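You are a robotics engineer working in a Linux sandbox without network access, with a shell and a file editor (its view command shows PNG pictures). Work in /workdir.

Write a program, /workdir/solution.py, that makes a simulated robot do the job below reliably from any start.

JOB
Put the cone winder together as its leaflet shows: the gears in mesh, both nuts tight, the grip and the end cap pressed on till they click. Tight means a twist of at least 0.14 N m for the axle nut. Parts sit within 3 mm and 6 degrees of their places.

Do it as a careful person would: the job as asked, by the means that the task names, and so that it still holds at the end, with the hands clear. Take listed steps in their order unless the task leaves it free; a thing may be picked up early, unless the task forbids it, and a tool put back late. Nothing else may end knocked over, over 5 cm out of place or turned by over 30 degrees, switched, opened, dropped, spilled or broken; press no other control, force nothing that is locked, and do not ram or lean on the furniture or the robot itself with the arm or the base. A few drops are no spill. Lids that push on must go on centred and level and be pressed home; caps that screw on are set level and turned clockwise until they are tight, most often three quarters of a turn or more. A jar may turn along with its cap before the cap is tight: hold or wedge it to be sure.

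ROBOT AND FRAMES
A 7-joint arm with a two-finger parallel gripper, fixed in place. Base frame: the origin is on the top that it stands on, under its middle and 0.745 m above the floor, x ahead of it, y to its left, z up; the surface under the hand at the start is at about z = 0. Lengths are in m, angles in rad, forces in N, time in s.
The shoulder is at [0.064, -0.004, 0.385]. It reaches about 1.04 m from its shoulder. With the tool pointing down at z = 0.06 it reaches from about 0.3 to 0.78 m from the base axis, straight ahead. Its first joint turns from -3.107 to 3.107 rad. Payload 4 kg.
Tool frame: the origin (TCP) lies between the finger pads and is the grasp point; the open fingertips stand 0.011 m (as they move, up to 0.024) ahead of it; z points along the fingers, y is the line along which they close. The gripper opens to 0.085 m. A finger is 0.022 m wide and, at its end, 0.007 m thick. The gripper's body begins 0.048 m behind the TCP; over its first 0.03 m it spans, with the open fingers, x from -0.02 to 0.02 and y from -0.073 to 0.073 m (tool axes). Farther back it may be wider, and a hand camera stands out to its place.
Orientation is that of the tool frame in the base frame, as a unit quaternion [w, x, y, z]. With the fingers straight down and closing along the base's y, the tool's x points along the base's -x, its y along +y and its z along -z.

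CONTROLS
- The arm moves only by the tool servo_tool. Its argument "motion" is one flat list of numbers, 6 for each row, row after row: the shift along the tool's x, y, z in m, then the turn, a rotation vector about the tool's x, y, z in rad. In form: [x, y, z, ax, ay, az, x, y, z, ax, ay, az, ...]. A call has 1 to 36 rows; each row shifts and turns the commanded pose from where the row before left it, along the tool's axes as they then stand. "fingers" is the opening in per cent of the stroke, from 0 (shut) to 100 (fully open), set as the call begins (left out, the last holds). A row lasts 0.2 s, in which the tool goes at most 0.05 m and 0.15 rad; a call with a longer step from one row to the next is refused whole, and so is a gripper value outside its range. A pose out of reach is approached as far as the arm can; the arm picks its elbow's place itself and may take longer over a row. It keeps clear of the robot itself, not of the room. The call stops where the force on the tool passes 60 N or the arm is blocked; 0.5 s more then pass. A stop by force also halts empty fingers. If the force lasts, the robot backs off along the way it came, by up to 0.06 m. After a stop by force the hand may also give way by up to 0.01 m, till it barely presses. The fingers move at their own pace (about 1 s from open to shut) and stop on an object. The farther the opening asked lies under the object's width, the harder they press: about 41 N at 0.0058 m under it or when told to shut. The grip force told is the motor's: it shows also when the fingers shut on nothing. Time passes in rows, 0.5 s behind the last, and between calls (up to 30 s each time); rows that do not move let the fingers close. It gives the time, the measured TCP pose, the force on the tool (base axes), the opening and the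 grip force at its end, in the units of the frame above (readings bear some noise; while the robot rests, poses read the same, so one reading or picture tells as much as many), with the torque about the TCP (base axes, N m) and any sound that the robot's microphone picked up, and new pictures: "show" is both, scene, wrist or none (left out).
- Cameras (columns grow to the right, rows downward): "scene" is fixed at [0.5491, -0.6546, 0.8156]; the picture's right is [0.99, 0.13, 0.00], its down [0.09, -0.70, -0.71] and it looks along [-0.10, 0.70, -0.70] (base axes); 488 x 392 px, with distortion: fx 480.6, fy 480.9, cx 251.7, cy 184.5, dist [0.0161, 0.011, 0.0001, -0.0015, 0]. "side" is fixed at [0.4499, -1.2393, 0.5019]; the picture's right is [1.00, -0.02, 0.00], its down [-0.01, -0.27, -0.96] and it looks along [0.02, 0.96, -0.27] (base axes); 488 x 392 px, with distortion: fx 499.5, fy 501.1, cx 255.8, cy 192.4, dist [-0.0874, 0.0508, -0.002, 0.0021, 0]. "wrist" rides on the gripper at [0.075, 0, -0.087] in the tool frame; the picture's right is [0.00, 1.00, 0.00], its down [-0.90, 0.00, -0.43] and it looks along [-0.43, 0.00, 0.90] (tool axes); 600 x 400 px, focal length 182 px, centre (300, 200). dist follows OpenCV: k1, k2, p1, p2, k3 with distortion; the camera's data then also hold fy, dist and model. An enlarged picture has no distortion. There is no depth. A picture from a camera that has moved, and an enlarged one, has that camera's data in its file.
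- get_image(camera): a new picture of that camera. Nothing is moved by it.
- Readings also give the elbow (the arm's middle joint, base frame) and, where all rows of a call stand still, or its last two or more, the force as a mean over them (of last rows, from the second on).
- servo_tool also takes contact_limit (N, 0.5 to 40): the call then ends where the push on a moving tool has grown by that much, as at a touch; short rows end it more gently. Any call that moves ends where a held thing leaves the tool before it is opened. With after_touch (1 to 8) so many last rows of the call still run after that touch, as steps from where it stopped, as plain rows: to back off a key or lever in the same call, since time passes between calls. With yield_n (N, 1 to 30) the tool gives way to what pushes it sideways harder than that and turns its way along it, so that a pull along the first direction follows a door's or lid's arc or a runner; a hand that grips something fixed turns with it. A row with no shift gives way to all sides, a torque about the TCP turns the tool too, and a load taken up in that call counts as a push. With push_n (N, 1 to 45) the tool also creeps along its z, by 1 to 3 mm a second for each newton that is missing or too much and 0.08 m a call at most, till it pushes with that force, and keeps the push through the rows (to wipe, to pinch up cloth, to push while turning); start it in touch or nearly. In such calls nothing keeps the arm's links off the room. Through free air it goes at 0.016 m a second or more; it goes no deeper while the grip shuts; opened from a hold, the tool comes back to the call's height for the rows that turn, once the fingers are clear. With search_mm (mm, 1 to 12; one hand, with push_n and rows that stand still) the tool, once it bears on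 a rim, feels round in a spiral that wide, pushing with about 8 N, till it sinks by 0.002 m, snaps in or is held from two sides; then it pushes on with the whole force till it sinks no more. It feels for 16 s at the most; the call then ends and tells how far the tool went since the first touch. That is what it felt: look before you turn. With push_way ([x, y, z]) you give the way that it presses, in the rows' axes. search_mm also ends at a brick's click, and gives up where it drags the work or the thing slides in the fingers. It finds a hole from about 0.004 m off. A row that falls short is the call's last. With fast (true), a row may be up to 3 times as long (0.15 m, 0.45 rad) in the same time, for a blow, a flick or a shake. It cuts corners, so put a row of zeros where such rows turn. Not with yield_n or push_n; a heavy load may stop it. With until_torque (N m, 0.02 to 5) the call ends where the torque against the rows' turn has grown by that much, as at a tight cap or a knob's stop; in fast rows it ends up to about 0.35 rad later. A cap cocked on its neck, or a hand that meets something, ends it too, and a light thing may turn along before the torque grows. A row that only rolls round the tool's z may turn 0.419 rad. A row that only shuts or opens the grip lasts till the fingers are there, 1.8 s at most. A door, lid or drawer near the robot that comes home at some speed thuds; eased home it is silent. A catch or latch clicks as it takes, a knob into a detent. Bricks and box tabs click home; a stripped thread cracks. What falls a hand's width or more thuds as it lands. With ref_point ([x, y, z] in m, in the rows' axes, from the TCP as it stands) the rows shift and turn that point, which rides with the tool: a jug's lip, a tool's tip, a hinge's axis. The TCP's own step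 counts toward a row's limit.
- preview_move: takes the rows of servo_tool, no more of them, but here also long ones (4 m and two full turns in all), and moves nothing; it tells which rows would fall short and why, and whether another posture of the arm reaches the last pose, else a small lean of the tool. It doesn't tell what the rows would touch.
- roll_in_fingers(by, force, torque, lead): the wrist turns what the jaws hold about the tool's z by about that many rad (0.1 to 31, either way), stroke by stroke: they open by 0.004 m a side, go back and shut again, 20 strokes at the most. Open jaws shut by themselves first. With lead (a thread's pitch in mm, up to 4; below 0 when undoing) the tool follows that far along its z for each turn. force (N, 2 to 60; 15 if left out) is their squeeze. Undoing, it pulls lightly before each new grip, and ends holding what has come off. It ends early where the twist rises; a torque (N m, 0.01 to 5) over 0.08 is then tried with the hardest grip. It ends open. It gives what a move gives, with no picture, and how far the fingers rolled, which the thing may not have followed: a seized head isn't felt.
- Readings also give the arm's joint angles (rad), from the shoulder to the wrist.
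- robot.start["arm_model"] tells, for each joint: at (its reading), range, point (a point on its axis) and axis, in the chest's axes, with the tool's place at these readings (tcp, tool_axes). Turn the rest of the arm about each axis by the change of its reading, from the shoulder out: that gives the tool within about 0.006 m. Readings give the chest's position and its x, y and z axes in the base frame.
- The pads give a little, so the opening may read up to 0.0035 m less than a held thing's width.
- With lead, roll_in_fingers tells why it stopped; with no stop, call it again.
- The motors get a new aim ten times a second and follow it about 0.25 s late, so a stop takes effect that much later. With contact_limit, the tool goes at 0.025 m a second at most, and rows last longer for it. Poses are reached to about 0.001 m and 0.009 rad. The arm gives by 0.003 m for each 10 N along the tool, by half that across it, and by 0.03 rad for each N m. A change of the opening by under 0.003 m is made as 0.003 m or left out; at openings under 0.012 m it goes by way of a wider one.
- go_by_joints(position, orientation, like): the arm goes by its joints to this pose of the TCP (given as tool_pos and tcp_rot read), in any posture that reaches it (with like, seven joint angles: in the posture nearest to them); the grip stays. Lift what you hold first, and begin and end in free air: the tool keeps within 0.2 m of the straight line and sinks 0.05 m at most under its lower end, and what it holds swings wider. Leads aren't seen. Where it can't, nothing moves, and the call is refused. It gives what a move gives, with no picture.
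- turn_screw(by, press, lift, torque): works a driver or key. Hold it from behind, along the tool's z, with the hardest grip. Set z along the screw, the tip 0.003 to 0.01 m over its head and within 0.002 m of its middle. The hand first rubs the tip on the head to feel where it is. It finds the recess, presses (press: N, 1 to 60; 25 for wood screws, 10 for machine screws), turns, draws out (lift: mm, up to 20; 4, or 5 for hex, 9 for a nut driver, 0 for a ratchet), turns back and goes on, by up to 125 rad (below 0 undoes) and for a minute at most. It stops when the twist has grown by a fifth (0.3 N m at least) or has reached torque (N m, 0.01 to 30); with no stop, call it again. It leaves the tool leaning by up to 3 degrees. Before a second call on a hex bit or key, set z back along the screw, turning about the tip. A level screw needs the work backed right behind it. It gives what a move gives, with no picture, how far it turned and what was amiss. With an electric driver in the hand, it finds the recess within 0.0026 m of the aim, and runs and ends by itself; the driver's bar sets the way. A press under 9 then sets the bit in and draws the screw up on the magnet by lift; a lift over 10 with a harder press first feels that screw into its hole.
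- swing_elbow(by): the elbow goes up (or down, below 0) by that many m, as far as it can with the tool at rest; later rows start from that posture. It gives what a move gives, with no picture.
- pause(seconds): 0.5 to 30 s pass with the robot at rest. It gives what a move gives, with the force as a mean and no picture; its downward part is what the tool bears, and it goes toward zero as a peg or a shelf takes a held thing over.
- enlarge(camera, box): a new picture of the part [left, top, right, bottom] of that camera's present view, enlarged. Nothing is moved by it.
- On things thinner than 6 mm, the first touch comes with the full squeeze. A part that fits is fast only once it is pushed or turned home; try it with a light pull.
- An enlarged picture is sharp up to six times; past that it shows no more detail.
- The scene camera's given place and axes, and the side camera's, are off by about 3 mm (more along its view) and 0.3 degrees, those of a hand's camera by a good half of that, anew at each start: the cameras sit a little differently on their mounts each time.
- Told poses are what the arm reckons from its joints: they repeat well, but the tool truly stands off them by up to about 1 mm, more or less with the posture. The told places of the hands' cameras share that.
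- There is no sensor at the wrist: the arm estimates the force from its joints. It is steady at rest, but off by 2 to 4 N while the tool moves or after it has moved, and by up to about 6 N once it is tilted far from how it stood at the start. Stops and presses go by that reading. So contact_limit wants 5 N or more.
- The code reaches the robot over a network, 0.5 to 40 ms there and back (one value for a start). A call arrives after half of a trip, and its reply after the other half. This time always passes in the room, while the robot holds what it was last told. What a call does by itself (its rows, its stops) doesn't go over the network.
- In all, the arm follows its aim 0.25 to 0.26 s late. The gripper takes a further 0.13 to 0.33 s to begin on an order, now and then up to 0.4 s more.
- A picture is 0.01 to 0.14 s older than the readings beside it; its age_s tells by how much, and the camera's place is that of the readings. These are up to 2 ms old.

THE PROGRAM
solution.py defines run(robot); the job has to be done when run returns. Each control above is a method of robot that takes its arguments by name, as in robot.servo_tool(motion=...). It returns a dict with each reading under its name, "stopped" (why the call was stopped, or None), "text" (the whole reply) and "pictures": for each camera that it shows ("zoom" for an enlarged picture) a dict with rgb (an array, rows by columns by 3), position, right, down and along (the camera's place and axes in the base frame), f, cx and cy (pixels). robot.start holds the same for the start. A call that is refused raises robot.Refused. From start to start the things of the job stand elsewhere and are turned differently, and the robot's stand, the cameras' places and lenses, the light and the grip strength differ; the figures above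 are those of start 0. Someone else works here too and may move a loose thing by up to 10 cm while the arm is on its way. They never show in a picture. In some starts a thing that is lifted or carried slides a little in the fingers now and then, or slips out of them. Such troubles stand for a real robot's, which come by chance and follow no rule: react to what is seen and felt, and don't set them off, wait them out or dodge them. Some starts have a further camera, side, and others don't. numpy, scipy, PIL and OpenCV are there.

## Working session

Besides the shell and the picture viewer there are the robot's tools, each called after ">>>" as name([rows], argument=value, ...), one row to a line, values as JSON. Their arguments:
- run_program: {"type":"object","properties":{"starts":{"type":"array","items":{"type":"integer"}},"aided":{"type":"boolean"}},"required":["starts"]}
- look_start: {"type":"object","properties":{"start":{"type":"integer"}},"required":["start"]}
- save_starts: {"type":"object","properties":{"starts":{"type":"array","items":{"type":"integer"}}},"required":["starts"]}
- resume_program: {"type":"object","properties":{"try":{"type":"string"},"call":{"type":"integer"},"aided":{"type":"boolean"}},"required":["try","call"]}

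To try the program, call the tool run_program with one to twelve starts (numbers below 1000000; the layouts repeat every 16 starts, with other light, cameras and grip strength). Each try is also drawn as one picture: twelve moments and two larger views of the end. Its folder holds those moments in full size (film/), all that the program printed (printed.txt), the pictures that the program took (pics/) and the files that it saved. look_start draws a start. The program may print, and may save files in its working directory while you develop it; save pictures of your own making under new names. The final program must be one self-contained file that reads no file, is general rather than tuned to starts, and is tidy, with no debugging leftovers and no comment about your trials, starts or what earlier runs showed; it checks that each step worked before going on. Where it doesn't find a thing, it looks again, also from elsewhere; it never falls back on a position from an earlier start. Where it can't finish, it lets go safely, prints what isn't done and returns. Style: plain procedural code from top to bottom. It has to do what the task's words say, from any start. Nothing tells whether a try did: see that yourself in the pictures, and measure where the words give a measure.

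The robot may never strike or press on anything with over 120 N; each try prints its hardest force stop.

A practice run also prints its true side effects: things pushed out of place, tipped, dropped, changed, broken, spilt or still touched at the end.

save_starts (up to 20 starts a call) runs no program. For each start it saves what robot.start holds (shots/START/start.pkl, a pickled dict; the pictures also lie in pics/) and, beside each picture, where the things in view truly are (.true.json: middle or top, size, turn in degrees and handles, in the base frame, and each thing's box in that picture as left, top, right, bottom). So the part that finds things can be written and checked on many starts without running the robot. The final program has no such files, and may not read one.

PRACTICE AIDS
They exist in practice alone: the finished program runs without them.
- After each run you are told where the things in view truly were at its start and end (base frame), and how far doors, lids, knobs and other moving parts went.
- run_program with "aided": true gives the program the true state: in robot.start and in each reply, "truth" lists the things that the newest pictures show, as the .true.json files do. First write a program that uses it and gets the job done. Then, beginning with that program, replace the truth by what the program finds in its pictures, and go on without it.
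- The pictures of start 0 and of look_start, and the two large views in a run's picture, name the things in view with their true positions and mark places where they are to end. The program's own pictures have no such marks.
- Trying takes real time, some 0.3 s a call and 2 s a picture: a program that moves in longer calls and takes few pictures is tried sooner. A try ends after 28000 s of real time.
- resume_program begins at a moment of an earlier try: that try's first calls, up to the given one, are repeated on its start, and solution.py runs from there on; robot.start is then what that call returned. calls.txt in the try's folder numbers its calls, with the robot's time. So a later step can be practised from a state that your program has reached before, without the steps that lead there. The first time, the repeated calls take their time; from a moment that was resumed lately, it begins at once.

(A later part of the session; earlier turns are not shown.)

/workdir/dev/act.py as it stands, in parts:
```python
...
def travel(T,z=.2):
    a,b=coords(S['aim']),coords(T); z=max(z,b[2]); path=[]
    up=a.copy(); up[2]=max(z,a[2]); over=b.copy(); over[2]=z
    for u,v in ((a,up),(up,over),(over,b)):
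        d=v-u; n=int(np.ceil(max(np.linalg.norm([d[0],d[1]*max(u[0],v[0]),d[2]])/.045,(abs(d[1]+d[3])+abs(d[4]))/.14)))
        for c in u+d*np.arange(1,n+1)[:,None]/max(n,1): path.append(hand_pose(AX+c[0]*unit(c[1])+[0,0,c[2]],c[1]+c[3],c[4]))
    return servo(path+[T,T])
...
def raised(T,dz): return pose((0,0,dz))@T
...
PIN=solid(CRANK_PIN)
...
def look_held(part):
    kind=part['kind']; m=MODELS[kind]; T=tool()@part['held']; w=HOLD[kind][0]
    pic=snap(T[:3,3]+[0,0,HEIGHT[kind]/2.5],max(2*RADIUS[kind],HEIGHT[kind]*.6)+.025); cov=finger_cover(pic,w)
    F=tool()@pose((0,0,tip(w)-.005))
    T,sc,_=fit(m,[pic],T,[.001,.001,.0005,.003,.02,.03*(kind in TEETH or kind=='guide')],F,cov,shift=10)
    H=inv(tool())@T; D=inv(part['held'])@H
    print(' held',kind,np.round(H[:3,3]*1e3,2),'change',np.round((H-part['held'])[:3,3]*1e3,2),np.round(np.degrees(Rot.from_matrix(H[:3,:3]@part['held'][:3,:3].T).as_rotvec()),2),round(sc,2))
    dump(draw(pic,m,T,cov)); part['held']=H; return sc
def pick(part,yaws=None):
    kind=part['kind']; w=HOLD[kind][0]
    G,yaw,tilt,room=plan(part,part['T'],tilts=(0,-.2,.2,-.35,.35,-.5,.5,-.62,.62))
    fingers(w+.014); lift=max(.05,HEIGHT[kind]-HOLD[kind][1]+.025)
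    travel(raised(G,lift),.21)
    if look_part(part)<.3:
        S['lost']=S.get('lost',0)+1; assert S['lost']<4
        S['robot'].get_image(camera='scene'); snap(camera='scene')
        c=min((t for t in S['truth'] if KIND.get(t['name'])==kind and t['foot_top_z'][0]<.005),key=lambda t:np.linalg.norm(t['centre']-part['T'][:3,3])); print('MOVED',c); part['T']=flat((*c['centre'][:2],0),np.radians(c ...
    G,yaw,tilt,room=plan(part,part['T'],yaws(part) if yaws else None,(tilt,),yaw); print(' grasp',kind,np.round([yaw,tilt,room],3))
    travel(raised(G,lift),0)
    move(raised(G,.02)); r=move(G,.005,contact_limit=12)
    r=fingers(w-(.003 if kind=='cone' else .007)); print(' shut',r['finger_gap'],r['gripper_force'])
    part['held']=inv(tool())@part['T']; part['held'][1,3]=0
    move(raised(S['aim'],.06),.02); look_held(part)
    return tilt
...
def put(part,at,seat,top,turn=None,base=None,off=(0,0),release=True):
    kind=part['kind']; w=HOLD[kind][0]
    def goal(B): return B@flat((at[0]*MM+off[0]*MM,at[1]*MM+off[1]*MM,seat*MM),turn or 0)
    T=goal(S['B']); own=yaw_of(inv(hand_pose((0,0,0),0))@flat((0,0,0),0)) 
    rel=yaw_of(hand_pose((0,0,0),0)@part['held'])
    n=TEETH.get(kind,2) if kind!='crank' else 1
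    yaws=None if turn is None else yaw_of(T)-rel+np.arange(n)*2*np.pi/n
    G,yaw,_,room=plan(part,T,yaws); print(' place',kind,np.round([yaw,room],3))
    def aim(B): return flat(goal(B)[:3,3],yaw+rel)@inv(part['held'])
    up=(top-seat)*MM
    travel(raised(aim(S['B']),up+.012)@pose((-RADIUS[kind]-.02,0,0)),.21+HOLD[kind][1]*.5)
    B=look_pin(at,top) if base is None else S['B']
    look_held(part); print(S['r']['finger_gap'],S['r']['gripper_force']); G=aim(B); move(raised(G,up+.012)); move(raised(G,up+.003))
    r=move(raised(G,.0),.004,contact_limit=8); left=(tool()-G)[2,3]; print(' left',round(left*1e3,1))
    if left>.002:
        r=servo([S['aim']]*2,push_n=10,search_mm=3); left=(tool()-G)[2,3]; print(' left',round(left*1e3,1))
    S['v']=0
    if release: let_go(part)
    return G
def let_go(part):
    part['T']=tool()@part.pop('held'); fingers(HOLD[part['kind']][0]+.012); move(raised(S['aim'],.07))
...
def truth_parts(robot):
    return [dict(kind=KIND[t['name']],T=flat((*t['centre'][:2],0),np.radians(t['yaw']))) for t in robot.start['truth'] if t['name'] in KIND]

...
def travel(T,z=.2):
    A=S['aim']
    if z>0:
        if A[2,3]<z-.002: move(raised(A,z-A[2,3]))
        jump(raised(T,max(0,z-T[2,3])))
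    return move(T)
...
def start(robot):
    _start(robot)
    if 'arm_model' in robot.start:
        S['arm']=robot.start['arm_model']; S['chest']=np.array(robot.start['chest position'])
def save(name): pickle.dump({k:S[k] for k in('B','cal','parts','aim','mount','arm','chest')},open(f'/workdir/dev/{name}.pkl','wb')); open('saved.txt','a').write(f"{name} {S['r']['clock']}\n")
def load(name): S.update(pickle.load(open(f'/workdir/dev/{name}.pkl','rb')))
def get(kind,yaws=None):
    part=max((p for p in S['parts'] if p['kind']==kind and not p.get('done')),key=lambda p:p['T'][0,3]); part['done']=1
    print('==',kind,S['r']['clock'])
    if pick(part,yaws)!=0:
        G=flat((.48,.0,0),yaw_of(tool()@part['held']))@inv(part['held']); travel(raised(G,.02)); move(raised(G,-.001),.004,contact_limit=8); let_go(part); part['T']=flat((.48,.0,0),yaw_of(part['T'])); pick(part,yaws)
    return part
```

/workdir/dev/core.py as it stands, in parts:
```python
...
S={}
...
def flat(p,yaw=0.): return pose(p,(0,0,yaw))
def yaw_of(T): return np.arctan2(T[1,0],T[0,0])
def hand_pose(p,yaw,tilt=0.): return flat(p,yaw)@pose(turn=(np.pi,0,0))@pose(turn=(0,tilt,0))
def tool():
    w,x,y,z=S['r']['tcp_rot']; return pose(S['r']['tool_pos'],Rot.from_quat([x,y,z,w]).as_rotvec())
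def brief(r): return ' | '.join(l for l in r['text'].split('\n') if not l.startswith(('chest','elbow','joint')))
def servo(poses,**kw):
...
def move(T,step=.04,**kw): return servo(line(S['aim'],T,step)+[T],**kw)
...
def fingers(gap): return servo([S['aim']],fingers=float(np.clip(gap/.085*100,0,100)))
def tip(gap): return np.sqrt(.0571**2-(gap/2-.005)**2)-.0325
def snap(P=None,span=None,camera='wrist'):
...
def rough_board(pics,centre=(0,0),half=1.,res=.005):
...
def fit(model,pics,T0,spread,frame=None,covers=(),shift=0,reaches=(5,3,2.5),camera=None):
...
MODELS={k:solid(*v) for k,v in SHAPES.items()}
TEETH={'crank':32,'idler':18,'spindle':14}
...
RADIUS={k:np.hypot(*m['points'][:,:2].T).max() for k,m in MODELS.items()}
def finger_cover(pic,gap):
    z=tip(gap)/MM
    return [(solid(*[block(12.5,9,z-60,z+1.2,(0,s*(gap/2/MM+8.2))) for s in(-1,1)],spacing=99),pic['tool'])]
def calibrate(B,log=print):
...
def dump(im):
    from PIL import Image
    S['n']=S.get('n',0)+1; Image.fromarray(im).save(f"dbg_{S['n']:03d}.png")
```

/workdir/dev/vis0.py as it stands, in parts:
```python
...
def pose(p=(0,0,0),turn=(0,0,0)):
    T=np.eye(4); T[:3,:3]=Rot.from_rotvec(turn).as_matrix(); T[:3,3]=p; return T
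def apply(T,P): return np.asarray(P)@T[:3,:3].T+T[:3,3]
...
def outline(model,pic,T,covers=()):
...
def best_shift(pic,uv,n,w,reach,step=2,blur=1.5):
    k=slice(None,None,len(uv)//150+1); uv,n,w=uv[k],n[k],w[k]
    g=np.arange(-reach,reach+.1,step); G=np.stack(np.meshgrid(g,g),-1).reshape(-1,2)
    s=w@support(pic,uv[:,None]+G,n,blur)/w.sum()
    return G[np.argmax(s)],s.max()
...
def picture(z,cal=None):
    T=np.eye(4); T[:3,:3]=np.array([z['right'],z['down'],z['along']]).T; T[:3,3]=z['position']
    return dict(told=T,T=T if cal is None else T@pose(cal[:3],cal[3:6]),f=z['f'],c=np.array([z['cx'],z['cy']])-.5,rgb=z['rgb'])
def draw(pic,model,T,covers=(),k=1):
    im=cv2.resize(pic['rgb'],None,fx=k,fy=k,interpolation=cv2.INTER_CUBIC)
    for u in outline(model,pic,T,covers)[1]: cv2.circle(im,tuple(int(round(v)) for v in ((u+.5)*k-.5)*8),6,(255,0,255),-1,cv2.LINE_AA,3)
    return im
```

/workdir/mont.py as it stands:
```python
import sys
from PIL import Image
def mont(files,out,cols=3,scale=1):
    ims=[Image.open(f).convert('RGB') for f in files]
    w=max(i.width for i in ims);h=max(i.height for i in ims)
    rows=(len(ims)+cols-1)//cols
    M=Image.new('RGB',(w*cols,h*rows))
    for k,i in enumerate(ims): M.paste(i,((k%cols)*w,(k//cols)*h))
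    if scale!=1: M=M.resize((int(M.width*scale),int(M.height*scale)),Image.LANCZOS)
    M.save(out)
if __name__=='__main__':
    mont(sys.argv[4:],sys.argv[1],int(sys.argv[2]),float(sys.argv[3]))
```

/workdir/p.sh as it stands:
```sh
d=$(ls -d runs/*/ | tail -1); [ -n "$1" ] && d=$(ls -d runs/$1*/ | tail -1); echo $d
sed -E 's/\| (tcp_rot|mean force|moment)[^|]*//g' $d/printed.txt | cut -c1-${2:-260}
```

```bash
cd /workdir/runs/014_start10; ls dbg* | wc -l; python3 ../../mont.py /tmp/m.png 3 0.7 dbg_013.png dbg_014.png dbg_016.png dbg_017.png dbg_018.png dbg_020.png; grep -n "fingers" log.txt | cut -c1-330 | sed -n 10,14p
```

```text
22
52:[ 0.3  0.2 -0.7] {'fingers': 51.764705882352935} clock: 130.9 | tool_pos: [0.4791, 0.3209, 0.1144] | tcp_rot: [0.007, 0.843, -0.538, 0.01] | wrist_force: [0.7, -0.9, 1.7] | mean force: [0.71, -0.79, 1.8] | moment: [0.0, 0.3, 0.03] | finger_gap: 0.044 | gripper_force: 0.0
58:[-0.4  0.1 -0.3] {'fingers': 27.058823529411764} clock: 142.1 | tool_pos: [0.1828, 0.3332, 0.0374] | tcp_rot: [-0.002, 0.881, -0.473, -0.001] | wrist_force: [1.2, -0.5, 2.1] | mean force: [0.68, -1.16, 3.45] | moment: [-0.07, 0.37, 0.16] | finger_gap: 0.0284 | gripper_force: 24.5
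66:[-0.1  0.  -0.1] {'fingers': 49.41176470588234} clock: 160.3 | tool_pos: [0.3451, 0.3207, 0.0654] | tcp_rot: [-0.001, 0.937, -0.35, -0.009] | wrist_force: [0.3, -0.2, 2.0] | mean force: [0.33, -0.34, 2.21] | moment: [-0.26, 0.11, 0.25] | finger_gap: 0.042 | gripper_force: 0.1
68:[-0.1  0.1 -0.3] {'fingers': 44.705882352941174} clock: 163.1 | tool_pos: [0.3451, 0.3208, 0.1352] | tcp_rot: [-0.002, 0.937, -0.35, -0.008] | wrist_force: [1.9, -0.6, 1.8] | mean force: [1.89, -0.59, 1.84] | moment: [0.24, 0.34, 0.01] | finger_gap: 0.0381 | gripper_force: 0.2
74:[ 0.1  0.3 -0.3] {'fingers': 20.0} clock: 184.1 | tool_pos: [0.1651, 0.4576, 0.0379] | tcp_rot: [-0.001, -0.381, 0.925, -0.001] | wrist_force: [0.6, -1.5, 0.2] | mean force: [0.51, -1.39, 0.61] | moment: [0.22, 0.2, 0.2] | finger_gap: 0.0236 | gripper_force: 25.9
```

View /tmp/m.png

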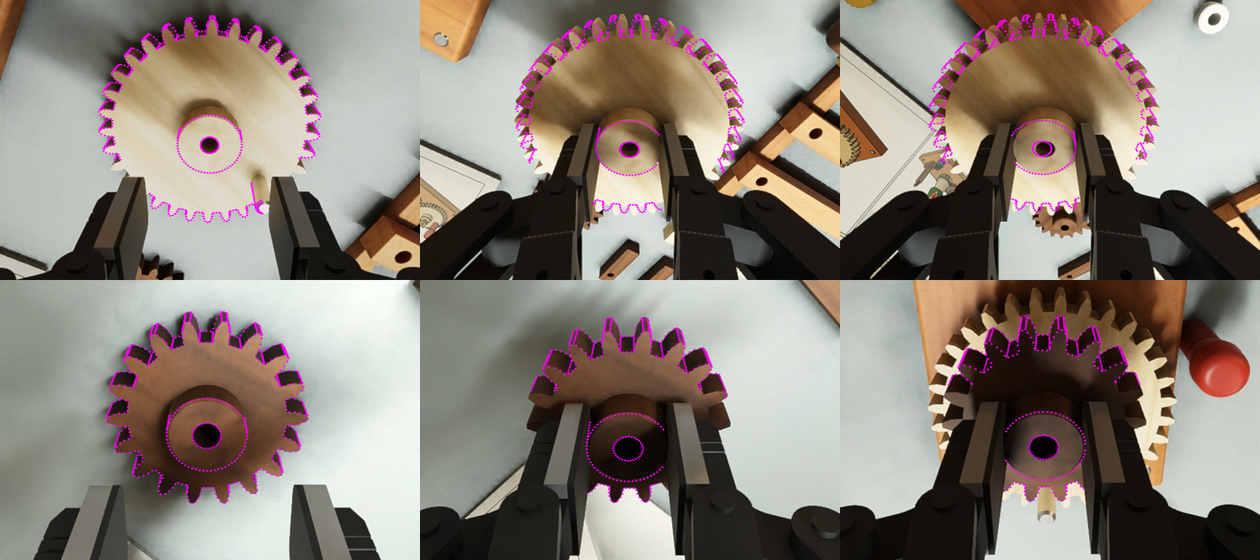

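```bash
cd /workdir; python3 - <<'E'
s=open('dev/act.py').read()
s=s.replace("""    F=tool()@pose((0,0,tip(w)-.005))
""","""    F=tool()@pose((0,0,tip(w)-.005))
    if kind in TEETH: T=max((T@flat((0,0,0),a) for a in np.arange(-4,4)/8*2*np.pi/TEETH[kind]),key=lambda U:best_shift(pic,*outline(m,pic,U,cov)[1:],10)[1])
""")
s=s.replace("    part['held']=inv(tool())@part['T'];","    if r['gripper_force']<5: return pick(part,yaws)\n    part['held']=inv(tool())@part['T'];")
s+='''
def look_placed(part):
    kind=part['kind']; T=part['T']; m=MODELS[kind]
    pic=snap(T[:3,3]+[0,0,.01],2*RADIUS[kind]+.02); cov=finger_cover(pic,pic['gap'])+[(MODELS[p['kind']],p['T']) for p in S['parts'] if p is not part and 'held' not in p and np.linalg.norm((p['T']-T)[:2,3])<.1]
    T=max((T@flat((0,0,0),a) for a in np.arange(-4,4)/8*2*np.pi/TEETH[kind]),key=lambda U:best_shift(pic,*outline(m,pic,U,cov)[1:],6)[1])
    T,sc,_=fit(m,[pic],T,[.001,.001,.001,0,0,.05],covers=cov,shift=8)
    if kind=='crank': T=max((T@flat((0,0,0),k*np.pi/16) for k in range(-3,4)),key=lambda U:best_shift(pic,*outline(PIN,pic,U)[1:],1,1,1.2)[1])
    L=inv(S['B'])@T; dump(draw(pic,m,T,cov)); print(' placed',kind,np.round(L[:3,3]*1e3,1),round(np.degrees(yaw_of(L)),1),round(sc,2)); part['T']=T; return yaw_of(L)
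'''
s=s.replace("    def aim(B): return flat(goal(B)[:3,3],yaw+rel)@inv(part['held'])","    def aim(B): return flat(goal(B)[:3,3],yaw+rel)@inv(part['held'])\n    if turn is not None: print(' want',np.degrees(turn),np.degrees(yaw+rel-yaw_of(S['B'])))")
open('dev/act.py','w').write(s)
E
cat > solution.py <<'E'
import sys; sys.path.insert(0,'/workdir/dev')
from act import *
def run(robot):
    start(robot); S['parts']=truth_parts(robot)
    B,sc=rough_board([snap(camera='scene')])
    c=B[:3,3]; b=np.arctan2(c[1],c[0])
    travel(hand_pose(c+[0,0,.3],b-2.2),.33)
    B,sc=rough_board([snap(c,.5)],c,.25,.002)
    S['B']=B=calibrate(B)
    for x,top in((-88,64.3),(-7.4,64.3),(44.2,66.8)): put(get('collar'),(x,0),18,top)
    crank=get('crank',lambda p:yaw_of(p['T'])+np.radians([0,36,-36,180,144,216]))
    put(crank,(-88,0),28,64.3,0.); a=look_placed(crank)
    idler=get('idler'); put(idler,(-7.4,0),28,64.3,np.pi+(np.pi-32*a)/18); look_placed(idler)
    nut=get('nut'); save('s1')
    G=put(nut,(-88,0),66,64.3,release=False); S['v']=1
    r=move(raised(G,-.015),.002,contact_limit=6); print('nut z',(tool()@nut['held'])[2,3]); save('s2')
    r=S['r']=robot.roll_in_fingers(by=25,force=15,torque=.25,lead=1); print(r['text']); print('nut z',(tool()@nut['held'])[2,3])
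E
```

```text
(no output)
```

>>> run_program(starts=[10], aided=true)

```text
start 10: the program ran to its end; ended at 310 s after 153 calls; force stops 0; side effects: none; picture: runs/015_start10/film.png
truly, at the start (base frame, m): white spacer collar middle [0.324, 0.153, 0.005], turned -168.0 degrees; white spacer collar middle [0.215, 0.22, 0.005], turned 12.0 degrees; white spacer collar middle [0.274, 0.165, 0.005], turned 19.0 degrees; large crank gear middle [0.185, 0.332, 0.018], turned -17.0 degrees; dark idler gear middle [0.166, 0.457, 0.012], turned -75.0 degrees; geared spindle middle [0.64, 0.334, 0.05], turned 94.0 degrees; empty green card cone middle [0.438, 0.127, 0.055], turned -173.0 degrees; yarn guide middle [0.6, 0.432, 0.053], turned -2.0 degrees; blue tension roller middle [0.621, 0.217, 0.012], turned 28.0 degrees; axle nut middle [0.415, 0.424, 0.007], turned -139.0 degrees; axle nut middle [0.546, 0.217, 0.007], turned 117.0 degrees; red crank grip middle [0.368, 0.25, 0.024], turned 21.0 degrees; black end cap middle [0.569, 0.12, 0.007], turned -111.0 degrees
truly, at the end (base frame, m): white spacer collar middle [0.347, 0.32, 0.023], turned 147.0 degrees; white spacer collar middle [0.479, 0.32, 0.023], turned -19.0 degrees; white spacer collar middle [0.427, 0.32, 0.023], turned 16.0 degrees; large crank gear middle [0.347, 0.32, 0.046], turned -4.0 degrees; dark idler gear middle [0.427, 0.32, 0.04], turned 69.0 degrees; geared spindle middle [0.64, 0.334, 0.05], turned 94.0 degrees; empty green card cone middle [0.438, 0.127, 0.055], turned -173.0 degrees; yarn guide middle [0.6, 0.432, 0.053], turned -2.0 degrees; blue tension roller middle [0.621, 0.217, 0.012], turned 28.0 degrees; axle nut middle [0.415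, 0.424, 0.007], turned -139.0 degrees; axle nut middle [0.347, 0.32, 0.063], turned 50.0 degrees; red crank grip middle [0.368, 0.25, 0.024], turned 21.0 degrees; black end cap middle [0.569, 0.12, 0.007], turned -111.0 degrees; cone winder leaflet middle [0.435, 0.564, 0.133], turned 0.0 degrees; shaft lever middle [0.087, 0.5, 0.006], turned 0.0 degrees; shaft lever middle [0.043, 0.5, 0.006], turned 0.0 degrees
left 34.4
 left -0.4
== collar 107.9
 look collar [0.2136 0.2208 0.    ] 12.0 0.76
 grasp collar [5.672 0.    0.034]
 shut 0.0196 25.5
 held collar [-0.5   0.54 26.82] change [-0.37  0.54  0.13] [ 0.   -1.02 -0.  ] 0.39
 place collar [5.149e+00 4.000e-03]
 pin [ 0.14 -0.2   0.02] 0.8
 held collar [-0.45  1.09 26.84] change [0.06 0.55 0.01] [-0.01 -1.17  0.  ] 0.39
0.0196 26.1
 left 0.1
== crank 136.8
 look crank [0.1835 0.3329 0.    ] -16.5 0.67
 grasp crank [-0.917  0.     0.023]
 shut 0.0284 25.2
 held crank [ 0.06  0.67 37.36] change [ 0.1   0.67 -0.44] [-0.01 -0.27 -0.05] 0.7
 place crank [-0.627  0.018]
 want 0.0 2.596624720413574e-15
 pin [-0.   -0.08  0.03] 0.71
 held crank [-0.13  0.39 37.12] change [-0.19 -0.28 -0.24] [ 0.01 -0.09  0.14] 0.69
0.0284 25.7
 left 0.8
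 placed crank [-87.8  -0.1  28.6] 0.1 0.7
== idler 164.0
 look idler [0.1648 0.457  0.    ] -64.8 0.74
 grasp idler [3.927 0.    0.033]
 shut 0.024 26.2
 held idler [-0.77  1.37 37.92] change [-0.67  1.37  0.12] [-0.02  0.17 -0.03] 0.74
 place idler [-0.002  0.015]
 want 189.74258693848884 69.74258693848881
 pin [-0.07 -0.    0.03] 0.63
 held idler [-2.63 -0.33 38.3 ] change [-1.87 -1.7   0.38] [ 0.02 -0.32 -0.07] 0.68
0.024 26.0
 left 24.1
 left -1.6
 placed idler [-7.9 -0.2 27.5] 59.2 0.72
== nut 221.2
 look nut [0.5442 0.2176 0.    ] 117.0 0.66
 grasp nut [4.712 0.    0.029]
 shut 0.0216 26.1
 held nut [-0.17  1.15 27.49] change [ 0.32  1.15 -0.31] [-0.01  0.16 -0.  ] 0.57
 place nut [5.672 0.017]
 pin [ 0.06 -0.03  0.04] 0.75
 held nut [-0.97  0.34 27.57] change [-0.8  -0.81  0.08] [-0.02  0.27  0.  ] 0.67
0.0216 25.7
 left 0.1
    [-0.1 -0.1  8.5] clock: 248.0 | tool_pos: [0.3465, 0.3198, 0.0871] | tcp_rot: [0.0, 0.953, -0.302, -0.004] | wrist_force: [-0.5, -0.6, 2.3] | moment: [-0.01, -0.01, 0.24] | finger_gap: 0.0216 | gripper_force: 25.2 | stopped in row 5: the force on the tool changed by as much as was asked; the commanded pose now lies on the row's line, as far along as the tool got
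nut z 0.05953895616635836
clock: 310.3
tool_pos: [0.3472, 0.3196, 0.0851]
tcp_rot: [-0.001, -0.129, 0.992, 0.004]
wrist_force: [0.9, -1.2, 2.7]
mean force: [0.78, -1.32, 2.63]
moment: [0.03, 0.22, 0.16]
finger_gap: 0.0332
gripper_force: 0.0
joint angles: [1.302, 0.901, 0.714, 1.946, -0.97, 0.682, -2.847]
elbow: [0.155, 0.3191, 0.6429]
chest position: [0.0001, -0.0001, 0.3848]
chest axes: [[1.0, 0.0, 0.0], [0.0, 1.0, 0.0], [0.0, 0.0, 1.0]]
fingers rolled: 14.835
strokes: 6
nut z 0.05753262831419663
```

```bash
cd /workdir; grep -n -B1 -A2 "search_mm" runs/015_start10/log.txt | sed -E 's/\| (mean force|moment)[^|]*//g' | cut -c1-420; cat runs/015_start10/saved.txt; tail -4 runs/015_start10/calls.txt
cat > solution.py <<'E'
import sys; sys.path.insert(0,'/workdir/dev')
from act import *
def run(robot):
    start(robot); load('s2'); S['aim']=tool(); nut=[p for p in S['parts'] if 'held' in p][0]
    for k in range(4):
        r=S['r']=robot.roll_in_fingers(by=25,force=15,torque=.25,lead=1); print(brief(r),r['joint angles'],list(r)); print('nut z',(tool()@nut['held'])[2,3])
        if r['stopped']: break
    S['aim']=tool(); nut.pop('held'); nut['T']=S['B']@flat((-.088,0,.0535)); move(raised(S['aim'],.07)); save('s3')
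E
```

```text
19-[ 0.1 -0.  34.3] {'contact_limit': 8} clock: 65.2 | tool_pos: [0.3472, 0.3205, 0.0793] | tcp_rot: [0.008, 0.707, -0.707, 0.01] | wrist_force: [1.2, -0.5, 2.3] | finger_gap: 0.0201 | gripper_force: 26.1 | stopped in row 6: the force on the tool changed by as much as was asked; the commanded pose now lies on the row's line, as far along as the tool got
20:[  0.    0.7 -34.8] {'push_n': 10, 'search_mm': 3} clock: 69.5 | tool_pos: [0.3472, 0.3212, 0.0445] | tcp_rot: [-0.01, -0.706, 0.708, -0.007] | wrist_force: [3.4, 0.0, 2.3] | finger_gap: 0.0201 | gripper_force: 26.5 | the tool went since the first touch: [-0.0001, 0.0007, -0.0347] | stopped in row 2: it sank and bears again, or is held from two sides; the commanded pose is now the measured one
21-[0. 0. 0.] {'fingers': 37.64705882352941} clock: 70.8 | tool_pos: [0.3472, 0.3212, 0.0445] | tcp_rot: [-0.01, -0.706, 0.708, -0.007] | wrist_force: [3.4, 0.1, 1.8] | finger_gap: 0.032 | gripper_force: 0.1
22-[-0.6  0.4  0.1] {} clock: 72.0 | tool_pos: [0.3466, 0.3216, 0.1146] | tcp_rot: [-0.01, -0.706, 0.708, -0.007] | wrist_force: [1.4, -1.1, 1.0] | finger_gap: 0.032 | gripper_force: 0.1
--
35-[ 0.4  0.1 34.4] {'contact_limit': 8} clock: 97.5 | tool_pos: [0.4274, 0.3208, 0.0791] | tcp_rot: [0.006, 0.865, -0.501, 0.006] | wrist_force: [1.2, -1.3, 3.0] | finger_gap: 0.0192 | gripper_force: 25.7 | stopped in row 7: the force on the tool changed by as much as was asked; the commanded pose now lies on the row's line, as far along as the tool got
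36:[ -1.2   0.9 -34.8] {'push_n': 10, 'search_mm': 3} clock: 105.6 | tool_pos: [0.4262, 0.3217, 0.0443] | tcp_rot: [0.005, 0.866, -0.499, 0.009] | wrist_force: [1.3, 0.7, 1.5] | finger_gap: 0.0192 | gripper_force: 25.6 | the tool went since the first touch: [-0.0014, 0.0007, -0.0348] | stopped in row 2: it sank and bears again, or is held from two sides; the commanded pose is now the measured one
37-[ 0.1  0.1 -0.1] {'fingers': 37.64705882352941} clock: 106.8 | tool_pos: [0.4263, 0.3218, 0.0442] | tcp_rot: [0.005, 0.866, -0.499, 0.009] | wrist_force: [1.4, 0.6, 1.6] | finger_gap: 0.0325 | gripper_force: 0.1
38-[-0.4  0.3  0.1] {} clock: 107.9 | tool_pos: [0.4258, 0.322, 0.1144] | tcp_rot: [0.005, 0.866, -0.499, 0.009] | wrist_force: [0.0, -1.6, 0.6] | finger_gap: 0.0325 | gripper_force: 0.1
--
81-[ 0.4 -0.  24.1] {'contact_limit': 8} clock: 206.6 | tool_pos: [0.4288, 0.3199, 0.0904] | tcp_rot: [0.0, 1.0, 0.0, 0.003] | wrist_force: [0.8, -2.7, 1.0] | finger_gap: 0.0236 | gripper_force: 25.6 | stopped in row 6: the force on the tool changed by as much as was asked; the commanded pose now lies on the row's line, as far along as the tool got
82:[ -1.6  -0.8 -25.7] {'push_n': 10, 'search_mm': 3} clock: 218.7 | tool_pos: [0.4272, 0.3191, 0.0647] | tcp_rot: [-0.008, 1.0, -0.008, 0.01] | wrist_force: [0.2, -1.5, 2.3] | finger_gap: 0.0231 | gripper_force: 23.2 | the tool went since the first touch: [-0.001, -0.0008, -0.001] | stopped in row 2: it sank and bears again, or is held from two sides; the commanded pose is now the measured one
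83-[-0.1 -0.1 -0.1] {'fingers': 42.35294117647059} clock: 220.0 | tool_pos: [0.4271, 0.319, 0.0646] | tcp_rot: [-0.008, 1.0, -0.008, 0.01] | wrist_force: [0.0, -1.7, 1.5] | finger_gap: 0.0364 | gripper_force: 0.1
84-[ 0.  -0.2  0. ] {} clock: 221.2 | tool_pos: [0.4272, 0.3189, 0.1347] | tcp_rot: [-0.009, 1.0, -0.008, 0.01] | wrist_force: [1.4, -0.8, -0.8] | finger_gap: 0.036 | gripper_force: 0.0
s1 237.3
s2 248.0
150 245.6 s servo_tool
151 246.5 s servo_tool
152 248.0 s servo_tool
153 310.3 s roll_in_fingers
```

>>> resume_program(try="015_start10", call=153)

```text
start 10: the program ran to its end; ended at 435 s after 4 calls; force stops 0; side effects: none; picture: runs/016_start10/film.png
truly, at the start (base frame, m): white spacer collar middle [0.324, 0.153, 0.005], turned -168.0 degrees; white spacer collar middle [0.215, 0.22, 0.005], turned 12.0 degrees; white spacer collar middle [0.274, 0.165, 0.005], turned 19.0 degrees; large crank gear middle [0.185, 0.332, 0.018], turned -17.0 degrees; dark idler gear middle [0.166, 0.457, 0.012], turned -75.0 degrees; geared spindle middle [0.64, 0.334, 0.05], turned 94.0 degrees; empty green card cone middle [0.438, 0.127, 0.055], turned -173.0 degrees; yarn guide middle [0.6, 0.432, 0.053], turned -2.0 degrees; blue tension roller middle [0.621, 0.217, 0.012], turned 28.0 degrees; axle nut middle [0.415, 0.424, 0.007], turned -139.0 degrees; axle nut middle [0.546, 0.217, 0.007], turned 117.0 degrees; red crank grip middle [0.368, 0.25, 0.024], turned 21.0 degrees; black end cap middle [0.569, 0.12, 0.007], turned -111.0 degrees
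truly, at the end (base frame, m): white spacer collar middle [0.347, 0.32, 0.023], turned 147.0 degrees; white spacer collar middle [0.479, 0.32, 0.023], turned -19.0 degrees; white spacer collar middle [0.427, 0.32, 0.023], turned 16.0 degrees; large crank gear middle [0.347, 0.32, 0.046], turned -4.0 degrees; dark idler gear middle [0.427, 0.32, 0.04], turned 69.0 degrees; geared spindle middle [0.64, 0.334, 0.05], turned 94.0 degrees; empty green card cone middle [0.438, 0.127, 0.055], turned -173.0 degrees; yarn guide middle [0.6, 0.432, 0.053], turned -2.0 degrees; blue tension roller middle [0.621, 0.217, 0.012], turned 28.0 degrees; axle nut middle [0.415, 0.424, 0.007], turned -139.0 degrees; axle nut middle [0.347, 0.32, 0.059], turned 175.0 degrees; red crank grip middle [0.368, 0.25, 0.024], turned 21.0 degrees; black end cap middle [0.569, 0.12, 0.007], turned -111.0 degrees; cone winder leaflet middle [0.435, 0.564, 0.133], turned 0.0 degrees; shaft lever middle [0.087, 0.5, 0.006], turned 0.0 degrees; shaft lever middle [0.043, 0.5, 0.006], turned 0.0 degrees
clock: 383.2 | tool_pos: [0.3469, 0.3198, 0.0836] | tcp_rot: [0.005, -0.124, 0.992, -0.003] | wrist_force: [0.9, -1.1, 1.4] | mean force: [0.94, -1.16, 1.41] | moment: [0.15, 0.26, 0.22] | finger_gap: 0.032 | gripper_force: 0.0 | fingers rolled: 15.708 | strokes: 6 [1.351, 0.929, 0.775, 1.948, -1.012, 0.709, -2.834] ['stopped', 'text', 'clock', 'tool_pos', 'tcp_rot', 'wrist_force', 'mean force', 'moment', 'finger_gap', 'gripper_force', 'joint angles', 'elbow', 'chest position', 'chest axes', 'fingers rolled', 'strokes', 'pictures']
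nut z 0.05603821672589271
clock: 434.2 | tool_pos: [0.347, 0.3198, 0.0821] | tcp_rot: [-0.001, 0.993, 0.119, 0.002] | wrist_force: [-1.0, -0.2, 0.8] | mean force: [-1.06, -0.1, 0.85] | moment: [0.03, -0.1, 0.1] | finger_gap: 0.0316 | gripper_force: 0.1 | fingers rolled: 6.946 | strokes: 5 | stopped: the twist at the wrist rose to the torque asked for [0.86, 0.796, 0.035, 1.929, -0.061, 0.414, -0.541] ['stopped', 'text', 'clock', 'tool_pos', 'tcp_rot', 'wrist_force', 'mean force', 'moment', 'finger_gap', 'gripper_force', 'joint angles', 'elbow', 'chest position', 'chest axes', 'fingers rolled', 'strokes', 'pictures']
nut z 0.05452553815370191
```

```bash
cd /workdir; cat > solution.py <<'E'
import sys; sys.path.insert(0,'/workdir/dev')
from act import *
def run(robot):
    start(robot); load('s3'); S['aim']=tool()
    move(raised(S['aim'],-.0715)); r=fingers(0); print(brief(r))
    for d in [-.01]*6+[-.03]*6+[.03]*14+[.05]*24:
        r=servo([S['aim']@flat((0,0,0),d)]*3)
        print(d,round(yaw_of(tool()),3),r['moment'],r['finger_gap'],r.get('sound'),r['stopped'],[l for l in r['text'].split('\n') if 'sound' in l or 'hear' in l])
E
```

```text
(no output)
```

>>> resume_program(try="016_start10", call=157)

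```text
start 10: the program ran to its end; ended at 496 s after 53 calls; force stops 0; side effects: cw nut1 is still touched; picture: runs/017_start10/film.png
truly, at the start (base frame, m): white spacer collar middle [0.324, 0.153, 0.005], turned -168.0 degrees; white spacer collar middle [0.215, 0.22, 0.005], turned 12.0 degrees; white spacer collar middle [0.274, 0.165, 0.005], turned 19.0 degrees; large crank gear middle [0.185, 0.332, 0.018], turned -17.0 degrees; dark idler gear middle [0.166, 0.457, 0.012], turned -75.0 degrees; geared spindle middle [0.64, 0.334, 0.05], turned 94.0 degrees; empty green card cone middle [0.438, 0.127, 0.055], turned -173.0 degrees; yarn guide middle [0.6, 0.432, 0.053], turned -2.0 degrees; blue tension roller middle [0.621, 0.217, 0.012], turned 28.0 degrees; axle nut middle [0.415, 0.424, 0.007], turned -139.0 degrees; axle nut middle [0.546, 0.217, 0.007], turned 117.0 degrees; red crank grip middle [0.368, 0.25, 0.024], turned 21.0 degrees; black end cap middle [0.569, 0.12, 0.007], turned -111.0 degrees
truly, at the end (base frame, m): white spacer collar middle [0.479, 0.32, 0.023], turned -19.0 degrees; large crank gear middle [0.347, 0.32, 0.046], turned -4.0 degrees; dark idler gear middle [0.427, 0.32, 0.04], turned 69.0 degrees; geared spindle middle [0.64, 0.334, 0.05], turned 94.0 degrees; empty green card cone middle [0.438, 0.127, 0.055], turned -173.0 degrees; yarn guide middle [0.6, 0.432, 0.053], turned -2.0 degrees; blue tension roller middle [0.621, 0.217, 0.012], turned 28.0 degrees; axle nut middle [0.415, 0.424, 0.007], turned -139.0 degrees; axle nut middle [0.347, 0.32, 0.059], turned 173.0 degrees; red crank grip middle [0.368, 0.25, 0.024], turned 21.0 degrees; black end cap middle [0.569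, 0.12, 0.007], turned -111.0 degrees; cone winder leaflet middle [0.435, 0.564, 0.133], turned 0.0 degrees; shaft lever middle [0.087, 0.5, 0.006], turned 0.0 degrees; shaft lever middle [0.043, 0.5, 0.006], turned 0.0 degrees; end rail middle [-0.023, 0.337, 0.02], turned 0.0 degrees; end rail middle [-0.023, 0.287, 0.02], turned 0.0 degrees
0219 None None []
-0.01 0.253 [0.34, 0.1, -0.16] 0.0219 None None []
-0.01 0.263 [0.45, 0.24, -0.16] 0.0219 None None []
-0.01 0.275 [0.41, 0.32, -0.15] 0.0219 None None []
-0.01 0.285 [0.43, 0.58, -0.16] 0.0219 None None []
-0.01 0.285 [0.41, 0.58, -0.15] 0.0219 None None []
-0.03 0.321 [0.11, 0.38, -0.09] 0.0219 None None []
-0.03 0.35 [-0.02, 0.47, -0.08] 0.0219 None None []
-0.03 0.378 [0.01, 0.37, -0.15] 0.0219 None None []
-0.03 0.417 [-0.1, 0.24, -0.05] 0.0219 None None []
-0.03 0.444 [-0.01, -0.04, -0.04] 0.0219 None None []
-0.03 0.474 [0.2, 0.28, 0.0] 0.0219 None None []
0.03 0.452 [0.12, 0.04, 0.34] 0.0219 None None []
0.03 0.423 [0.27, 0.22, 0.3] 0.0219 None None []
0.03 0.39 [0.01, 0.25, 0.3] 0.0219 None None []
0.03 0.364 [0.19, 0.34, 0.39] 0.0219 None None []
0.03 0.338 [0.1, 0.14, 0.38] 0.0219 None None []
0.03 0.309 [0.23, 0.01, 0.46] 0.0219 None None []
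0.03 0.275 [0.12, 0.17, 0.49] 0.0219 None None []
0.03 0.247 [0.35, 0.2, 0.38] 0.0219 None None []
0.03 0.222 [0.27, 0.32, 0.46] 0.0219 None None []
0.03 0.19 [0.3, 0.42, 0.46] 0.0219 None None []
0.03 0.156 [0.17, 0.16, 0.47] 0.0219 None None []
0.03 0.126 [0.26, 0.31, 0.44] 0.0219 None None []
0.03 0.096 [0.39, 0.19, 0.39] 0.0219 None None []
0.03 0.062 [-0.01, 0.45, 0.41] 0.0216 None None []
0.05 0.012 [0.26, 0.32, 0.26] 0.0216 None None []
0.05 -0.04 [0.1, 0.07, 0.17] 0.0213 None None []
0.05 -0.09 [0.13, 0.09, 0.27] 0.0213 None None []
0.05 -0.13 [0.12, 0.15, 0.47] 0.0207 None None []
0.05 -0.178 [0.06, 0.19, 0.67] 0.0213 None None []
0.05 -0.222 [0.39, -0.02, 0.65] 0.0213 None None []
0.05 -0.273 [0.01, 0.3, 0.55] 0.0216 None None []
0.05 -0.327 [0.13, 0.14, 0.54] 0.0216 None None []
0.05 -0.38 [0.24, -0.04, 0.46] 0.0219 None None []
0.05 -0.431 [0.11, 0.25, 0.49] 0.0219 None None []
0.05 -0.483 [0.13, 0.3, 0.35] 0.0219 None None []
0.05 -0.534 [0.02, 0.18, 0.33] 0.0219 None None []
0.05 -0.584 [0.1, -0.12, 0.23] 0.0216 None None []
0.05 -0.637 [0.17, 0.12, 0.21] 0.0216 None None []
0.05 -0.685 [0.34, 0.35, 0.15] 0.0213 None None []
0.05 -0.735 [0.04, 0.45, 0.34] 0.0207 None None []
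0.05 -0.78 [-0.05, 0.41, 0.55] 0.0213 None None []
0.05 -0.827 [0.31, 0.63, 0.73] 0.0213 None None []
0.05 -0.875 [-0.22, 0.22, 0.58] 0.0216 None None []
0.05 -0.926 [0.11, 0.29, 0.48] 0.0216 None None []
0.05 -0.981 [0.07, 0.11, 0.5] 0.0219 None None []
0.05 -1.033 [0.05, 0.3, 0.49] 0.0219 None None []
0.05 -1.082 [0.19, -0.02, 0.49] 0.0219 None None []
0.05 -1.129 [-0.09, 0.2, 0.45] 0.0219 None None []
```

```bash
cd /workdir
cat > solution.py <<'E'
import sys; sys.path.insert(0,'/workdir/dev')
from act import *
def press(part,G,force):
    S['v']=1; r=servo([S['aim']]*4,push_n=force); print(' left',round((tool()-G)[2,3]*1e3,1),list(r)); S['v']=0
def run(robot):
    start(robot); load('s3'); S['aim']=tool()
    P={p['kind']:p for p in S['parts']}
    a=look_placed(P['crank']); at=apply(inv(S['B'])@P['crank']['T'],[-.037,0,0])[:2]/MM
    p=get('grip'); G=put(p,at,40,64,release=False,base=1); press(p,G,15); press(p,G,25); press(p,G,32); let_go(p)
    save('s4')
    p=get('roller'); put(p,(112,-30),18,51.7)
    p=get('cap'); G=put(p,(112,-30),43,51.7,release=False); press(p,G,15); press(p,G,25); press(p,G,32); let_go(p)
    save('s5')
E
sed -i "s/    if left>.002:/    if left>.002 and kind not in('grip','cap'):/" dev/act.py
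```

```text
(no output)
```

>>> resume_program(try="016_start10", call=157)

```text
start 10: the program ran to its end; ended at 553 s after 87 calls; force stops 0; side effects: none; picture: runs/018_start10/film.png
truly, at the start (base frame, m): white spacer collar middle [0.324, 0.153, 0.005], turned -168.0 degrees; white spacer collar middle [0.215, 0.22, 0.005], turned 12.0 degrees; white spacer collar middle [0.274, 0.165, 0.005], turned 19.0 degrees; large crank gear middle [0.185, 0.332, 0.018], turned -17.0 degrees; dark idler gear middle [0.166, 0.457, 0.012], turned -75.0 degrees; geared spindle middle [0.64, 0.334, 0.05], turned 94.0 degrees; empty green card cone middle [0.438, 0.127, 0.055], turned -173.0 degrees; yarn guide middle [0.6, 0.432, 0.053], turned -2.0 degrees; blue tension roller middle [0.621, 0.217, 0.012], turned 28.0 degrees; axle nut middle [0.415, 0.424, 0.007], turned -139.0 degrees; axle nut middle [0.546, 0.217, 0.007], turned 117.0 degrees; red crank grip middle [0.368, 0.25, 0.024], turned 21.0 degrees; black end cap middle [0.569, 0.12, 0.007], turned -111.0 degrees
truly, at the end (base frame, m): white spacer collar middle [0.479, 0.32, 0.023], turned -19.0 degrees; large crank gear middle [0.347, 0.32, 0.046], turned -6.0 degrees; dark idler gear middle [0.427, 0.32, 0.04], turned 70.0 degrees; geared spindle middle [0.64, 0.334, 0.05], turned 94.0 degrees; empty green card cone middle [0.438, 0.127, 0.055], turned -173.0 degrees; yarn guide middle [0.6, 0.432, 0.053], turned -2.0 degrees; blue tension roller middle [0.547, 0.29, 0.03], turned 27.0 degrees; axle nut middle [0.415, 0.424, 0.007], turned -139.0 degrees; axle nut middle [0.347, 0.32, 0.059], turned 175.0 degrees; red crank grip middle [0.311, 0.324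, 0.064], turned 97.0 degrees; black end cap middle [0.547, 0.29, 0.05], turned -123.0 degrees; dark swift arm middle [0.79, 0.365, 0.01], turned 90.0 degrees; cone winder leaflet middle [0.435, 0.564, 0.133], turned 0.0 degrees; pale swift arm middle [0.85, 0.365, 0.01], turned 90.0 degrees
orce: 23.2
 left -21.0 ['stopped', 'text', 'clock', 'tool_pos', 'tcp_rot', 'wrist_force', 'mean force', 'moment', 'finger_gap', 'gripper_force', 'joint angles', 'elbow', "joints allow a turn about the tool's z of", 'chest position', 'chest axes', 'pictures']
== roller 494.6
 look roller [0.6192 0.2173 0.    ] 28.0 0.74
 grasp roller [4.712 0.    0.031]
 shut 0.0257 26.0
 held roller [ 0.36  1.38 26.97] change [-0.06  1.38 -0.03] [-0.03 -0.25 -0.  ] 0.71
 place roller [4.712e+00 4.000e-03]
 pin [-0.18 -0.09 -0.07] 0.65
 held roller [ 0.18  1.44 26.88] change [-0.18  0.06 -0.09] [-0.02 -0.24  0.  ] 0.69
0.0257 25.9
 left 0.3
== cap 522.1
 look cap [0.5676 0.1212 0.    ] -111.0 0.83
 grasp cap [4.712 0.    0.048]
 shut 0.018 26.2
 held cap [-0.81  1.36 26.84] change [-0.47  1.36  0.14] [ 0.   -0.67 -0.  ] 0.74
 place cap [4.538 0.006]
 pin [ 0.05  0.05 -0.21] 0.67
 held cap [-0.29  1.63 26.97] change [0.52 0.27 0.13] [ 0.01 -0.61  0.  ] 0.72
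0.018 26.2
 left 0.8
    [ 0.   0.7 -0.3] clock: 547.7 | tool_pos: [0.5471, 0.2912, 0.0695] | tcp_rot: [-0.009, -0.643, 0.766, -0.004] | wrist_force: [-2.7, -1.3, 14.0] | mean force: [-1.44, -0.8, 11.52] | moment: [0.05, 0.32, 0.12] | finger_gap: 0.018 | gripper_force: 25.9 | heard: snap
 left -0.3 ['stopped', 'text', 'clock', 'tool_pos', 'tcp_rot', 'wrist_force', 'mean force', 'moment', 'finger_gap', 'gripper_force', 'joint angles', 'elbow', "joints allow a turn about the tool's z of", 'chest position', 'chest axes', 'heard', 'pictures']
    [-0.1  0.7 -2.9] clock: 549.1 | tool_pos: [0.547, 0.2919, 0.0666] | tcp_rot: [-0.008, -0.644, 0.765, -0.008] | wrist_force: [-5.7, -3.8, 22.6] | mean force: [-5.19, -3.23, 21.42] | moment: [0.08, 0.33, 0.09] | finger_gap: 0.018 | gripper_force: 26.3
 left -3.2 ['stopped', 'text', 'clock', 'tool_pos', 'tcp_rot', 'wrist_force', 'mean force', 'moment', 'finger_gap', 'gripper_force', 'joint angles', 'elbow', "joints allow a turn about the tool's z of", 'chest position', 'chest axes', 'pictures']
    [ 0.1 -0.2 -0.9] clock: 550.4 | tool_pos: [0.5471, 0.2917, 0.0657] | tcp_rot: [-0.007, -0.643, 0.765, -0.007] | wrist_force: [-6.5, -5.1, 31.7] | mean force: [-6.01, -4.61, 29.79] | moment: [0.04, 0.71, 0.1] | finger_gap: 0.018 | gripper_force: 26.4
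 left -4.1 ['stopped', 'text', 'clock', 'tool_pos', 'tcp_rot', 'wrist_force', 'mean force', 'moment', 'finger_gap', 'gripper_force', 'joint angles', 'elbow', "joints allow a turn about the tool's z of", 'chest position', 'chest axes', 'pictures']
```

```bash
cd /workdir; sh p.sh "" 400
```

```text
runs/018_start10/
 placed crank [-88.   -0.4  28.7] -3.9 0.7
== grip 436.1
 look grip [0.3666 0.2506 0.    ] 21.0 0.61
 grasp grip [ 4.712 -0.2    0.005]
 shut 0.0224 21.7
 held grip [ 4.59  0.6  43.54] change [-0.17  0.6  -0.09] [ 0.09 -0.43  0.  ] 0.54
 look grip [ 4.805e-01 -2.000e-04  0.000e+00] 21.0 0.67
 grasp grip [4.712 0.      inf]
 shut 0.0224 21.5
 held grip [-0.41  1.27 43.71] change [-0.31  1.27 -0.19] [ 0.02 -0.15  0.  ] 0.46
 place grip [6.021 0.014]
 held grip [-1.11 -0.12 43.46] change [-0.69 -1.38 -0.25] [-0.02 -0.24 -0.  ] 0.48
0.0224 22.4
 left 0.7
    [-1.   1.6 -0.6] clock: 488.6 | tool_pos: [0.308, 0.3236, 0.0829] | wrist_force: [-3.0, -1.7, 14.8] | finger_gap: 0.0224 | gripper_force: 21.9
 left -0.6 ['stopped', 'text', 'clock', 'tool_pos', 'tcp_rot', 'wrist_force', 'mean force', 'moment', 'finger_gap', 'gripper_force', 'joint angles', 'elbow', "joints allow a turn about the tool's z of", 'chest position', 'chest axes', 'pictures']
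    [ 1.3 -0.5 -7.5] clock: 489.9 | tool_pos: [0.3093, 0.3231, 0.0754] | wrist_force: [-3.0, -1.2, 18.9] | finger_gap: 0.0224 | gripper_force: 20.7 | heard: snap
 left -8.1 ['stopped', 'text', 'clock', 'tool_pos', 'tcp_rot', 'wrist_force', 'mean force', 'moment', 'finger_gap', 'gripper_force', 'joint angles', 'elbow', "joints allow a turn about the tool's z of", 'chest position', 'chest axes', 'heard', 'pictures']
    [  0.9   0.7 -12.9] clock: 491.3 | tool_pos: [0.3102, 0.3238, 0.0625] | wrist_force: [1.5, -4.5, 17.4] | finger_gap: 0.0228 | gripper_force: 23.2
 left -21.0 ['stopped', 'text', 'clock', 'tool_pos', 'tcp_rot', 'wrist_force', 'mean force', 'moment', 'finger_gap', 'gripper_force', 'joint angles', 'elbow', "joints allow a turn about the tool's z of", 'chest position', 'chest axes', 'pictures']
== roller 494.6
 look roller [0.6192 0.2173 0.    ] 28.0 0.74
 grasp roller [4.712 0.    0.031]
 shut 0.0257 26.0
 held roller [ 0.36  1.38 26.97] change [-0.06  1.38 -0.03] [-0.03 -0.25 -0.  ] 0.71
 place roller [4.712e+00 4.000e-03]
 pin [-0.18 -0.09 -0.07] 0.65
 held roller [ 0.18  1.44 26.88] change [-0.18  0.06 -0.09] [-0.02 -0.24  0.  ] 0.69
0.0257 25.9
 left 0.3
== cap 522.1
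 look cap [0.5676 0.1212 0.    ] -111.0 0.83
 grasp cap [4.712 0.    0.048]
 shut 0.018 26.2
 held cap [-0.81  1.36 26.84] change [-0.47  1.36  0.14] [ 0.   -0.67 -0.  ] 0.74
 place cap [4.538 0.006]
 pin [ 0.05  0.05 -0.21] 0.67
 held cap [-0.29  1.63 26.97] change [0.52 0.27 0.13] [ 0.01 -0.61  0.  ] 0.72
0.018 26.2
 left 0.8
    [ 0.   0.7 -0.3] clock: 547.7 | tool_pos: [0.5471, 0.2912, 0.0695] | wrist_force: [-2.7, -1.3, 14.0] | finger_gap: 0.018 | gripper_force: 25.9 | heard: snap
 left -0.3 ['stopped', 'text', 'clock', 'tool_pos', 'tcp_rot', 'wrist_force', 'mean force', 'moment', 'finger_gap', 'gripper_force', 'joint angles', 'elbow', "joints allow a turn about the tool's z of", 'chest position', 'chest axes', 'heard', 'pictures']
    [-0.1  0.7 -2.9] clock: 549.1 | tool_pos: [0.547, 0.2919, 0.0666] | wrist_force: [-5.7, -3.8, 22.6] | finger_gap: 0.018 | gripper_force: 26.3
 left -3.2 ['stopped', 'text', 'clock', 'tool_pos', 'tcp_rot', 'wrist_force', 'mean force', 'moment', 'finger_gap', 'gripper_force', 'joint angles', 'elbow', "joints allow a turn about the tool's z of", 'chest position', 'chest axes', 'pictures']
    [ 0.1 -0.2 -0.9] clock: 550.4 | tool_pos: [0.5471, 0.2917, 0.0657] | wrist_force: [-6.5, -5.1, 31.7] | finger_gap: 0.018 | gripper_force: 26.4
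 left -4.1 ['stopped', 'text', 'clock', 'tool_pos', 'tcp_rot', 'wrist_force', 'mean force', 'moment', 'finger_gap', 'gripper_force', 'joint angles', 'elbow', "joints allow a turn about the tool's z of", 'chest position', 'chest axes', 'pictures']
```

```bash
cd /workdir; cat > solution.py <<'E'
import sys; sys.path.insert(0,'/workdir/dev')
from act import *
def run(robot):
    start(robot); load('s5'); S['aim']=tool()
    for p,j in (((.45,.2,.25),-2),((.45,.2,.25),-.5),((.45,.2,.25),1),((.45,.2,.25),2.5),((.7,0,.25),0),((.3,-.2,.25),0)):
        travel(hand_pose(p,j+.4),.25); pic=picture(robot.get_image(camera='wrist')['pictures']['wrist']); M=inv(tool())@pic['told']
        print(np.round(M[:3,3]*1e3,2),np.round(Rot.from_matrix(M[:3,:3]@S['mount'][:3,:3].T).as_rotvec()*1e3,1),pic['f'],pic['c'])
E
```

```text
(no output)
```

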